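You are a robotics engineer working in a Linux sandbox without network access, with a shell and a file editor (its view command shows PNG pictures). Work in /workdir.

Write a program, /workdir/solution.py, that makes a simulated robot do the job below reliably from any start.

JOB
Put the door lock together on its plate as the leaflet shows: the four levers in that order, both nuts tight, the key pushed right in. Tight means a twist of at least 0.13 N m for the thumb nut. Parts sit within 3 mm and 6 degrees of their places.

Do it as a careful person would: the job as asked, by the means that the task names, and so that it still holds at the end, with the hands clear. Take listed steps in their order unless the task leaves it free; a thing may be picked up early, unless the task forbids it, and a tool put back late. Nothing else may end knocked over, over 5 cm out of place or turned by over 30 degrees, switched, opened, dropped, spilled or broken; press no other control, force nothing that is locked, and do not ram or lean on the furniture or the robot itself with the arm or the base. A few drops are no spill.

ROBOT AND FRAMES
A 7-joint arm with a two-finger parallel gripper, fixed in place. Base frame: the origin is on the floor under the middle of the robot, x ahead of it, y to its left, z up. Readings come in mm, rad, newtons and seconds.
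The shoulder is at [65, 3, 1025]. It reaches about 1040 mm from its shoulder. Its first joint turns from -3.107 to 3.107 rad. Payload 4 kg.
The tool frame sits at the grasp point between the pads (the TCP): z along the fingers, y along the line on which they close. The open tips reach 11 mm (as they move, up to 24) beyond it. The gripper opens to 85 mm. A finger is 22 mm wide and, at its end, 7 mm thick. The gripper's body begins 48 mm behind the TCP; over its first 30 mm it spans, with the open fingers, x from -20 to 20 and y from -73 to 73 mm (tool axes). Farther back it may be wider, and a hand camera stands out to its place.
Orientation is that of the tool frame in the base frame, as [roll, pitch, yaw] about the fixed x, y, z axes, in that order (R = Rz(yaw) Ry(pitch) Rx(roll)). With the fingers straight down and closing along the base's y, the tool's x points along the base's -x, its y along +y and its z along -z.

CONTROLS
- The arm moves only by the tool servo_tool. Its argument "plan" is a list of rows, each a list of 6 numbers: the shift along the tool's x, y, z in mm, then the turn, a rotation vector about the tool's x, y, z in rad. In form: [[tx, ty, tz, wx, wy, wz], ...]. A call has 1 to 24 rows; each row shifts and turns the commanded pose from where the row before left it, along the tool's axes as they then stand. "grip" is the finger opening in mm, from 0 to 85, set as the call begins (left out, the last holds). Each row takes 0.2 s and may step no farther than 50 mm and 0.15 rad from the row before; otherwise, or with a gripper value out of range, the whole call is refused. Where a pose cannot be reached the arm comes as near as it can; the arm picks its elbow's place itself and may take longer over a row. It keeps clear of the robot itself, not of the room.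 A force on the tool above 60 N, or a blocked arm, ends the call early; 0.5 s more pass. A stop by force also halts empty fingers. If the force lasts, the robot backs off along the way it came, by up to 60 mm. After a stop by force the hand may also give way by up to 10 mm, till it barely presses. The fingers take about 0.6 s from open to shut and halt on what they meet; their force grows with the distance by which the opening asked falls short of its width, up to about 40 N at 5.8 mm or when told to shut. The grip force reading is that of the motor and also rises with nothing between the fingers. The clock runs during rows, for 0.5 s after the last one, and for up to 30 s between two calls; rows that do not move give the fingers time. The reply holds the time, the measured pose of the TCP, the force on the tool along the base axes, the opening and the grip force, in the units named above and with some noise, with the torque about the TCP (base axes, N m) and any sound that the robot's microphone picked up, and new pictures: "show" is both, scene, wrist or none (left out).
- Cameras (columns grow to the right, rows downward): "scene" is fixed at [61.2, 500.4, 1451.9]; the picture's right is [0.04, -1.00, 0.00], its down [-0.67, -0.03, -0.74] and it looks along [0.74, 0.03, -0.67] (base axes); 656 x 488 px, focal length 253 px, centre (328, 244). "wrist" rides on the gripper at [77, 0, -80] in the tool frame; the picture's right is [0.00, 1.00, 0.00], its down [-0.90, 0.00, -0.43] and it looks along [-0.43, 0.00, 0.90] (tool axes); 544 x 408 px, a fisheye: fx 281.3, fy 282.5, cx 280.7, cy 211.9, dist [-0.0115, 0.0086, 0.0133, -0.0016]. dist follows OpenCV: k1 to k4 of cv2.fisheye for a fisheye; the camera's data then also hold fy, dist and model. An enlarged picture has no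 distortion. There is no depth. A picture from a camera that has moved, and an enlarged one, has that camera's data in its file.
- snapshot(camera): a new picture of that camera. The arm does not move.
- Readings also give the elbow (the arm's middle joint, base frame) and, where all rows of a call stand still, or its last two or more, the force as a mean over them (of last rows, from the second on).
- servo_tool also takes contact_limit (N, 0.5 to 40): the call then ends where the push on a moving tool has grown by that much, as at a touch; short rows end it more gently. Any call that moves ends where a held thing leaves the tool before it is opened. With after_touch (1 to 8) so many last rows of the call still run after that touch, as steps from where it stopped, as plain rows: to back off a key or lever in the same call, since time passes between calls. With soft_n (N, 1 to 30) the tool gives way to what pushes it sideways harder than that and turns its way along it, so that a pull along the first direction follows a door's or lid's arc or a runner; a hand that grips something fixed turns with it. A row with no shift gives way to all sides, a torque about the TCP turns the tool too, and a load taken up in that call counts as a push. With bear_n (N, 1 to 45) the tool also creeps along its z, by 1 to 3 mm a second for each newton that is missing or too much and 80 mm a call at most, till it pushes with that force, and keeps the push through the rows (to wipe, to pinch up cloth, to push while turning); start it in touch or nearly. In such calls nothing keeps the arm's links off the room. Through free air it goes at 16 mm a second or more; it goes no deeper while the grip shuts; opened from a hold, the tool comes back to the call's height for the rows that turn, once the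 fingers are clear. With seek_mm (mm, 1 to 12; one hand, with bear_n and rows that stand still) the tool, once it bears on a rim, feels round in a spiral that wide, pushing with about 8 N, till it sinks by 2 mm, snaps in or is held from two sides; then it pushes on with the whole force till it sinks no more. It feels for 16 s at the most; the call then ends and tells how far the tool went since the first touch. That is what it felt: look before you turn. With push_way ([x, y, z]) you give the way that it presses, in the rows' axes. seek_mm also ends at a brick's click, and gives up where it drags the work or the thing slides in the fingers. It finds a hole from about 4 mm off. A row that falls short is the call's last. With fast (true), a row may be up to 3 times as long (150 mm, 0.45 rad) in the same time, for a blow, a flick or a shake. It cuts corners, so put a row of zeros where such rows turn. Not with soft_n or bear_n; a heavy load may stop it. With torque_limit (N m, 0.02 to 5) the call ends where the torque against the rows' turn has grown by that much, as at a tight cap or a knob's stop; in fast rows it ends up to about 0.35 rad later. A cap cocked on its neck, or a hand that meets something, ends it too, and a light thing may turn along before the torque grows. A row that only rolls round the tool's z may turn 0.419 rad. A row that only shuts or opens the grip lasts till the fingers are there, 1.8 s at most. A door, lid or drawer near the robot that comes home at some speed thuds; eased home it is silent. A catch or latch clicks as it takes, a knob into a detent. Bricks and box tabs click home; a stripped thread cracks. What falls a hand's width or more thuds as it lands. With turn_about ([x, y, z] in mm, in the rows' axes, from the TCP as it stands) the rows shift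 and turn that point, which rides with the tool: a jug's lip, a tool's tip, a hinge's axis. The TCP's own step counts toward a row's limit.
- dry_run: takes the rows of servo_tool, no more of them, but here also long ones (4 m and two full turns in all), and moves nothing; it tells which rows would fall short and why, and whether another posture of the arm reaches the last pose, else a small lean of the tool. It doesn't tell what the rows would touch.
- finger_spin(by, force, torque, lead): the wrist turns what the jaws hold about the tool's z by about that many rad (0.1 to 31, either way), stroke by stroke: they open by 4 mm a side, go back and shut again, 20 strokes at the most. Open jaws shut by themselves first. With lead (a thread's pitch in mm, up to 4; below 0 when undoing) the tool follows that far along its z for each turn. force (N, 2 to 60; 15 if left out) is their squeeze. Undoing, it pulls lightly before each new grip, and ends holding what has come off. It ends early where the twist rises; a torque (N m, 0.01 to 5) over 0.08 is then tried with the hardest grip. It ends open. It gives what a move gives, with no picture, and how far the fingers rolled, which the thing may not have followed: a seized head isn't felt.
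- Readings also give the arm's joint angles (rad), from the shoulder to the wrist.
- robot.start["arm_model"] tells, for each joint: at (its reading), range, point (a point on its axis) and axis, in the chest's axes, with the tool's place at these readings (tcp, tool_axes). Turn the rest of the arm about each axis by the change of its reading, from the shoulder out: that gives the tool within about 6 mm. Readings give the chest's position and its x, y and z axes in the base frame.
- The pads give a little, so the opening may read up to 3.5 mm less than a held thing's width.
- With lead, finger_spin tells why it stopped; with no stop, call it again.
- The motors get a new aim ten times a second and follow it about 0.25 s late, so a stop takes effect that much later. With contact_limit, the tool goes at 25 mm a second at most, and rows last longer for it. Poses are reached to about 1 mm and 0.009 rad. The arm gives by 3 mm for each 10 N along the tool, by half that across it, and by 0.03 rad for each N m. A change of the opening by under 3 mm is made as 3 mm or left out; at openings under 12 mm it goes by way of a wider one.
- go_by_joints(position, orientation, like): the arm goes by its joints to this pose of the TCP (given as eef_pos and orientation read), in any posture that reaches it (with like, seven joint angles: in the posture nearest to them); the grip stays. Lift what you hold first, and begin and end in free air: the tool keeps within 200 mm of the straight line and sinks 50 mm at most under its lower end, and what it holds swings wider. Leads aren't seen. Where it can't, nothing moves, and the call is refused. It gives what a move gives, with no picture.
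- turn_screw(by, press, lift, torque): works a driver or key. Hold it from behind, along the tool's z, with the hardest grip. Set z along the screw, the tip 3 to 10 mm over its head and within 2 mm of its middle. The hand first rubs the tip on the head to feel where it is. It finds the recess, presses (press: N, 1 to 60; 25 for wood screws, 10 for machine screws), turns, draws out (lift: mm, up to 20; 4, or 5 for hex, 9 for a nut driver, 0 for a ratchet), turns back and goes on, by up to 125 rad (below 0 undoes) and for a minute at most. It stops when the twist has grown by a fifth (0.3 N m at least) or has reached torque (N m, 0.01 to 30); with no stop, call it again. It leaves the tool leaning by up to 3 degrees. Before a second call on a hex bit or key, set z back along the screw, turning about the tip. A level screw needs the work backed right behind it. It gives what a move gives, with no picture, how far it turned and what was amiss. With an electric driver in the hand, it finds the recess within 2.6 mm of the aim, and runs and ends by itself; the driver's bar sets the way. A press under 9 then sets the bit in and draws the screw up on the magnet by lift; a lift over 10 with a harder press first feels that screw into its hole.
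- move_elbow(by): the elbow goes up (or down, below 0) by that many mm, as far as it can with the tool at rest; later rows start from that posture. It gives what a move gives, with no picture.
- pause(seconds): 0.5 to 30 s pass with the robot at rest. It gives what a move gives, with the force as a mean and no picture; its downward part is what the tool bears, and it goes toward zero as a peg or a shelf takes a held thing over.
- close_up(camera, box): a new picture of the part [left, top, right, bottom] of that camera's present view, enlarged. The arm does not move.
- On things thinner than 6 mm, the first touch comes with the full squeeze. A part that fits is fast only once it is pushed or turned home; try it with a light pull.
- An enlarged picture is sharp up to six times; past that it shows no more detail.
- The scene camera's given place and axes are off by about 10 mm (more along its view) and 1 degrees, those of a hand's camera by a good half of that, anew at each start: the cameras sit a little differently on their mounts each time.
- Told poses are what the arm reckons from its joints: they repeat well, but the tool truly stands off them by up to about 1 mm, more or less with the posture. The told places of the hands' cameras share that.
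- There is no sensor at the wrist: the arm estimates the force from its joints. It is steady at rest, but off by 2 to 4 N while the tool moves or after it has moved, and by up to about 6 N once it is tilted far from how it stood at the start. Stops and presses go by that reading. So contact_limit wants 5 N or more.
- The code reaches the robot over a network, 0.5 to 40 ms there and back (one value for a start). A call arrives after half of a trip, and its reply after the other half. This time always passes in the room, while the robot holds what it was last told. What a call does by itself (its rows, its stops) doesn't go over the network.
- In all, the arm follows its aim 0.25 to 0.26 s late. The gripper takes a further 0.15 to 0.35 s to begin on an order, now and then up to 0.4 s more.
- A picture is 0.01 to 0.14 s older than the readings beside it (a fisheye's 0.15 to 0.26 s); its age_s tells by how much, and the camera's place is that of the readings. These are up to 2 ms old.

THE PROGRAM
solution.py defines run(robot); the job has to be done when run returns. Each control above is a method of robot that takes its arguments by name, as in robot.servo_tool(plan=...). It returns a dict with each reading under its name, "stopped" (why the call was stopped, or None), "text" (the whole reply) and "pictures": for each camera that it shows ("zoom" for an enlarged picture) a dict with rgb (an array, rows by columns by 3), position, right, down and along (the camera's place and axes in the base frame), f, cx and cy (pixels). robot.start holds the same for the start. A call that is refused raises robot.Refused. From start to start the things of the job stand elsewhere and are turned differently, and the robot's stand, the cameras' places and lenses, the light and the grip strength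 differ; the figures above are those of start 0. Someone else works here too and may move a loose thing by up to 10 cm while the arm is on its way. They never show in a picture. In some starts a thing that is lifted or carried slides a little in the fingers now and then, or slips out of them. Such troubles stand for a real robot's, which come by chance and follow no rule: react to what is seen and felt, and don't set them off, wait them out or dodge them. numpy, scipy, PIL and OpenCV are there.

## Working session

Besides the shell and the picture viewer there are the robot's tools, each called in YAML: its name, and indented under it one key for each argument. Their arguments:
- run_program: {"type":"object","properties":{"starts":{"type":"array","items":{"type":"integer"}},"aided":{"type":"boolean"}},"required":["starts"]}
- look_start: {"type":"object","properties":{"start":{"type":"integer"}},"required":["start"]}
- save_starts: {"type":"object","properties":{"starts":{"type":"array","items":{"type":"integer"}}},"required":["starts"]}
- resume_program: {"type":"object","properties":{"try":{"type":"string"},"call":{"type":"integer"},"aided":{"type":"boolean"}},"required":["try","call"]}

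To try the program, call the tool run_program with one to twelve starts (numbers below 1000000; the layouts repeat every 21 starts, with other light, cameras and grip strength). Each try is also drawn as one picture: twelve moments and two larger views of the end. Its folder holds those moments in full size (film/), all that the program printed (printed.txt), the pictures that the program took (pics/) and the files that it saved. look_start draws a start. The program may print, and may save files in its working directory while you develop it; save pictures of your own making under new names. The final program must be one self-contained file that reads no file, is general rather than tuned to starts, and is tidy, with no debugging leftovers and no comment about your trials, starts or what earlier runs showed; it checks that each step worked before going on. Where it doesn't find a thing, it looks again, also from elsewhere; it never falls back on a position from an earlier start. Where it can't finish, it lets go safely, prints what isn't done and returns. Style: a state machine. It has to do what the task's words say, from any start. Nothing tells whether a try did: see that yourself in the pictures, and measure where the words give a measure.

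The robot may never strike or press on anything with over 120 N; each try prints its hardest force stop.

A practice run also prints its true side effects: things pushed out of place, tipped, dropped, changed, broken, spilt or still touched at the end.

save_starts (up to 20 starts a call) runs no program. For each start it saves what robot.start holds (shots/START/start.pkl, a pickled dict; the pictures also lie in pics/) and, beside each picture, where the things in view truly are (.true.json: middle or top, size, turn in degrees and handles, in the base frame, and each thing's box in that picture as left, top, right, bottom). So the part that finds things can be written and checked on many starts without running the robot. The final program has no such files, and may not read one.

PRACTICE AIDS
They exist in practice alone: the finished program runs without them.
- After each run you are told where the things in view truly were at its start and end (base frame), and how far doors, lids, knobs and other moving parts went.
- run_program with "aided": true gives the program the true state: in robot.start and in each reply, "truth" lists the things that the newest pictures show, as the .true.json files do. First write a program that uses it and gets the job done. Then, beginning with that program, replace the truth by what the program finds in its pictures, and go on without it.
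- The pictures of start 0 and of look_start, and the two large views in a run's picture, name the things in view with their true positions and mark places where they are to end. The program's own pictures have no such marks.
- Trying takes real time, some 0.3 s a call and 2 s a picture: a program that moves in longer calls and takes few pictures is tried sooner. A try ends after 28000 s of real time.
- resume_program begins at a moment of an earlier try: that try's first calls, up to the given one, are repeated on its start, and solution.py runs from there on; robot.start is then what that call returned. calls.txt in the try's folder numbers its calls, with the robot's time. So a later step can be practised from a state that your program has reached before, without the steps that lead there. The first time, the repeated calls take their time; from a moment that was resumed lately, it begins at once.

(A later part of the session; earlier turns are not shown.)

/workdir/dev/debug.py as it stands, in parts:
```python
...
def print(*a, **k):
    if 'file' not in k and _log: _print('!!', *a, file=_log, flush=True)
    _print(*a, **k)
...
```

resume_program:
  try: "071_start117"
  call: 574
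  aided: true

```text
start 117: the program ran to its end; ended at 1573 s after 7 calls; force stops 0; side effects: none; picture: runs/074_start117/film.png
truly, at the start (base frame, mm): lock bolt middle [274.0, 416.0, 746.0], turned -31.0 degrees; brass lever middle [376.0, 545.0, 749.0], turned -41.0 degrees; blued lever middle [294.0, 462.0, 749.0], turned -48.0 degrees; copper lever middle [442.0, 611.0, 748.0], turned -51.0 degrees; black lever middle [329.0, 506.0, 749.0], turned -47.0 degrees; spacer sleeve middle [790.0, 282.0, 751.0], turned -172.0 degrees; spacer sleeve middle [482.0, 327.0, 751.0], turned -52.0 degrees; lock cover middle [630.0, 309.0, 752.0], turned 48.0 degrees; door key middle [628.0, 168.0, 775.0], turned -45.0 degrees; thumb nut middle [484.0, 238.0, 748.0], turned -180.0 degrees; thumb nut middle [519.0, 188.0, 748.0], turned -126.0 degrees; leaflet middle [633.0, 559.0, 995.0], turned -45.0 degrees
truly, at the end (base frame, mm): lock bolt middle [520.0, 416.0, 769.0], turned -45.0 degrees; lock cover middle [502.0, 417.0, 776.0], turned -46.0 degrees; door key middle [628.0, 168.0, 775.0], turned -45.0 degrees; thumb nut middle [523.0, 376.0, 796.0], turned -15.0 degrees; leaflet middle [633.0, 559.0, 995.0], turned -45.0 degrees; green drawer middle [733.0, 108.0, 784.0], turned -45.0 degrees; teal drawer middle [811.0, 186.0, 784.0], turned -45.0 degrees
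after run-down [(-15.0, [523.0, 376.0, 796.0])]
grip 25.9
slips at [(-15.0, [523.0, 376.0, 796.0])]
```

resume_program:
  try: "071_start123"
  call: 599
  aided: true

```text
start 123: the program ran to its end; ended at 1629 s after 7 calls; force stops 0; side effects: none; picture: runs/075_start123/film.png
truly, at the start (base frame, mm): lock bolt middle [215.0, 377.0, 746.0], turned 114.0 degrees; brass lever middle [342.0, 512.0, 749.0], turned -45.0 degrees; blued lever middle [256.0, 426.0, 749.0], turned -45.0 degrees; copper lever middle [405.0, 570.0, 748.0], turned -50.0 degrees; black lever middle [298.0, 465.0, 749.0], turned -51.0 degrees; spacer sleeve middle [496.0, 249.0, 751.0], turned -99.0 degrees; spacer sleeve middle [500.0, 177.0, 751.0], turned 96.0 degrees; lock cover middle [688.0, 216.0, 752.0], turned 52.0 degrees; door key middle [592.0, 133.0, 775.0], turned -45.0 degrees; thumb nut middle [437.0, 206.0, 748.0], turned 23.0 degrees; thumb nut middle [504.0, 108.0, 748.0], turned 124.0 degrees; leaflet middle [599.0, 519.0, 995.0], turned -45.0 degrees
truly, at the end (base frame, mm): lock bolt middle [486.0, 381.0, 769.0], turned -45.0 degrees; lock cover middle [467.0, 381.0, 776.0], turned -46.0 degrees; thumb nut middle [426.0, 403.0, 796.0], turned 124.0 degrees; thumb nut middle [488.0, 341.0, 796.0], turned -125.0 degrees; leaflet middle [599.0, 519.0, 995.0], turned -45.0 degrees; green drawer middle [698.0, 73.0, 784.0], turned -45.0 degrees; teal drawer middle [776.0, 151.0, 784.0], turned -45.0 degrees
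after run-down [(-125.0, [488.0, 341.0, 796.0])]
grip 27.0
slips at [(-125.0, [488.0, 341.0, 796.0])]
```

```bash
cd /workdir && cp final_v2.py solution.py && cmp solution.py runs/071_start123/solution.py && echo restored
```

```text
restored
```

```bash
cd /workdir && cmp solution.py final_v2.py && python3 -c "import ast;ast.parse(open('solution.py').read());print('ok')"; grep -nE "open\(|pickle|truth|note\('|keep\(|trial|start [0-9]|TODO" solution.py; awk 'length>120' solution.py | wc -l; sed -n 1,22p solution.py; cat runs/070_*/printed.txt runs/071_*/printed.txt | sort | uniq -c
```

```text
ok
230:            flat, way = flat[keep(*flat.T)], way[keep(*flat.T)]
0
"""Assembles the lever door lock on its plate, as its leaflet shows.

The hand camera does the measuring.  The program finds the plate, calibrates the camera's mount on it and
then runs a state machine over the leaflet's steps: find the part, pick it up, measure it in the fingers,
line it up, put it in, check it.  Lengths are in mm and poses are 4 x 4 matrices in the base frame.
The lock's frame has its origin on top of the steel plate, x toward the bolt's head and y toward the pins.
"""
import collections
import contextlib
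import enum
import functools
import heapq
import itertools

import cv2
import numpy as np
from scipy.optimize import least_squares
from scipy.spatial.transform import Rotation

UP = np.array([0.0, 0.0, 1.0])


     13 The lock is assembled.
      2 check: the copper lever does not sit right
      3 check: the key does not sit right
      2 insert: the key does not go in
      1 insert: the left sleeve does not go in
      1 locate: the bolt is no longer in its place
      2 locate: the key is not to be seen
      1 locate: the nut is no longer in its place
      1 the bolt seems to have moved
      1 the key seems to have moved
      1 the nut seems to have moved
```

View /workdir/runs/071_start115/film.png

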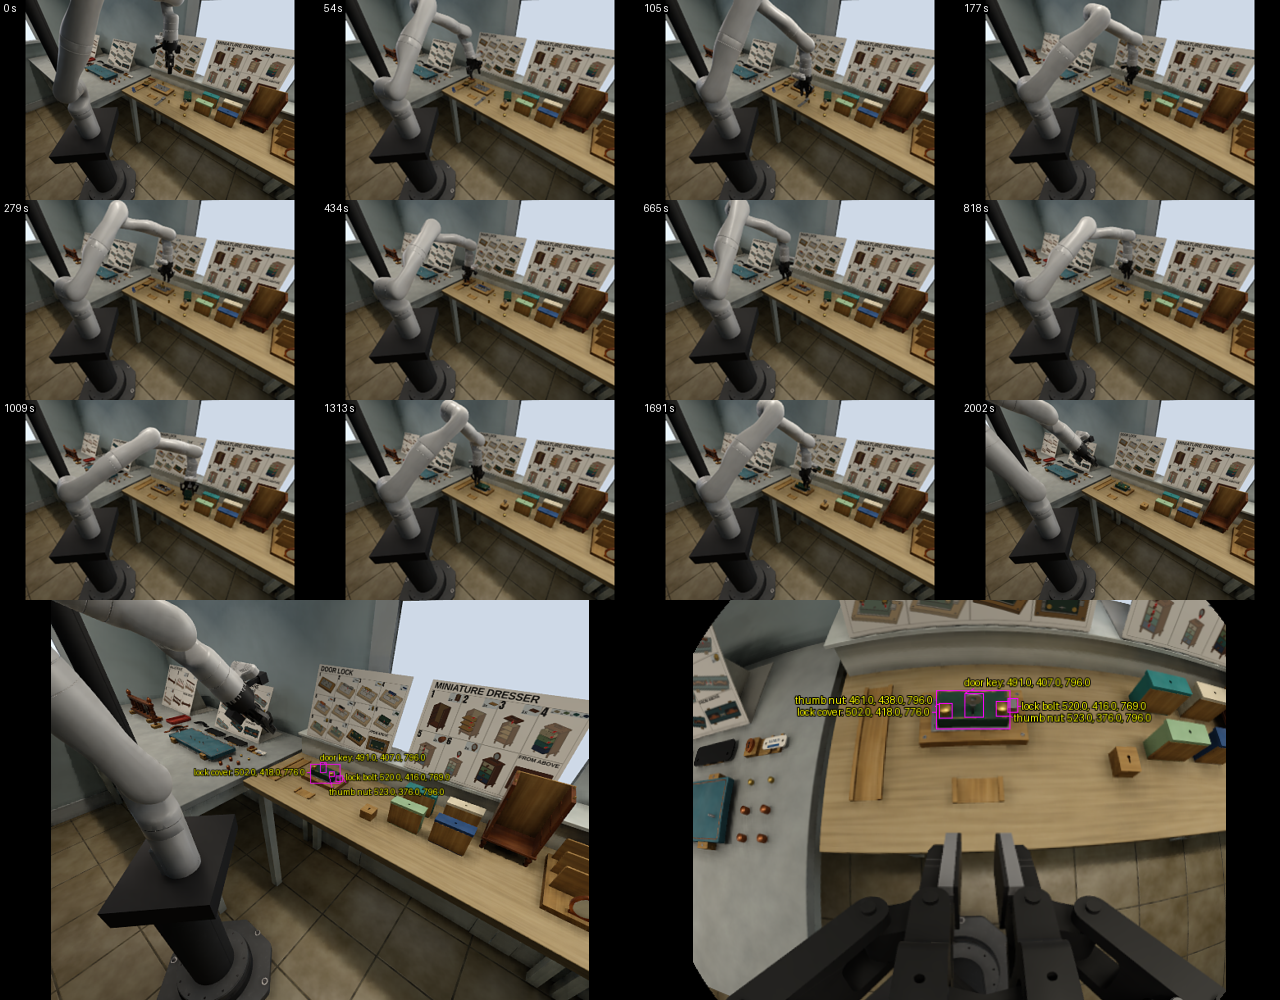

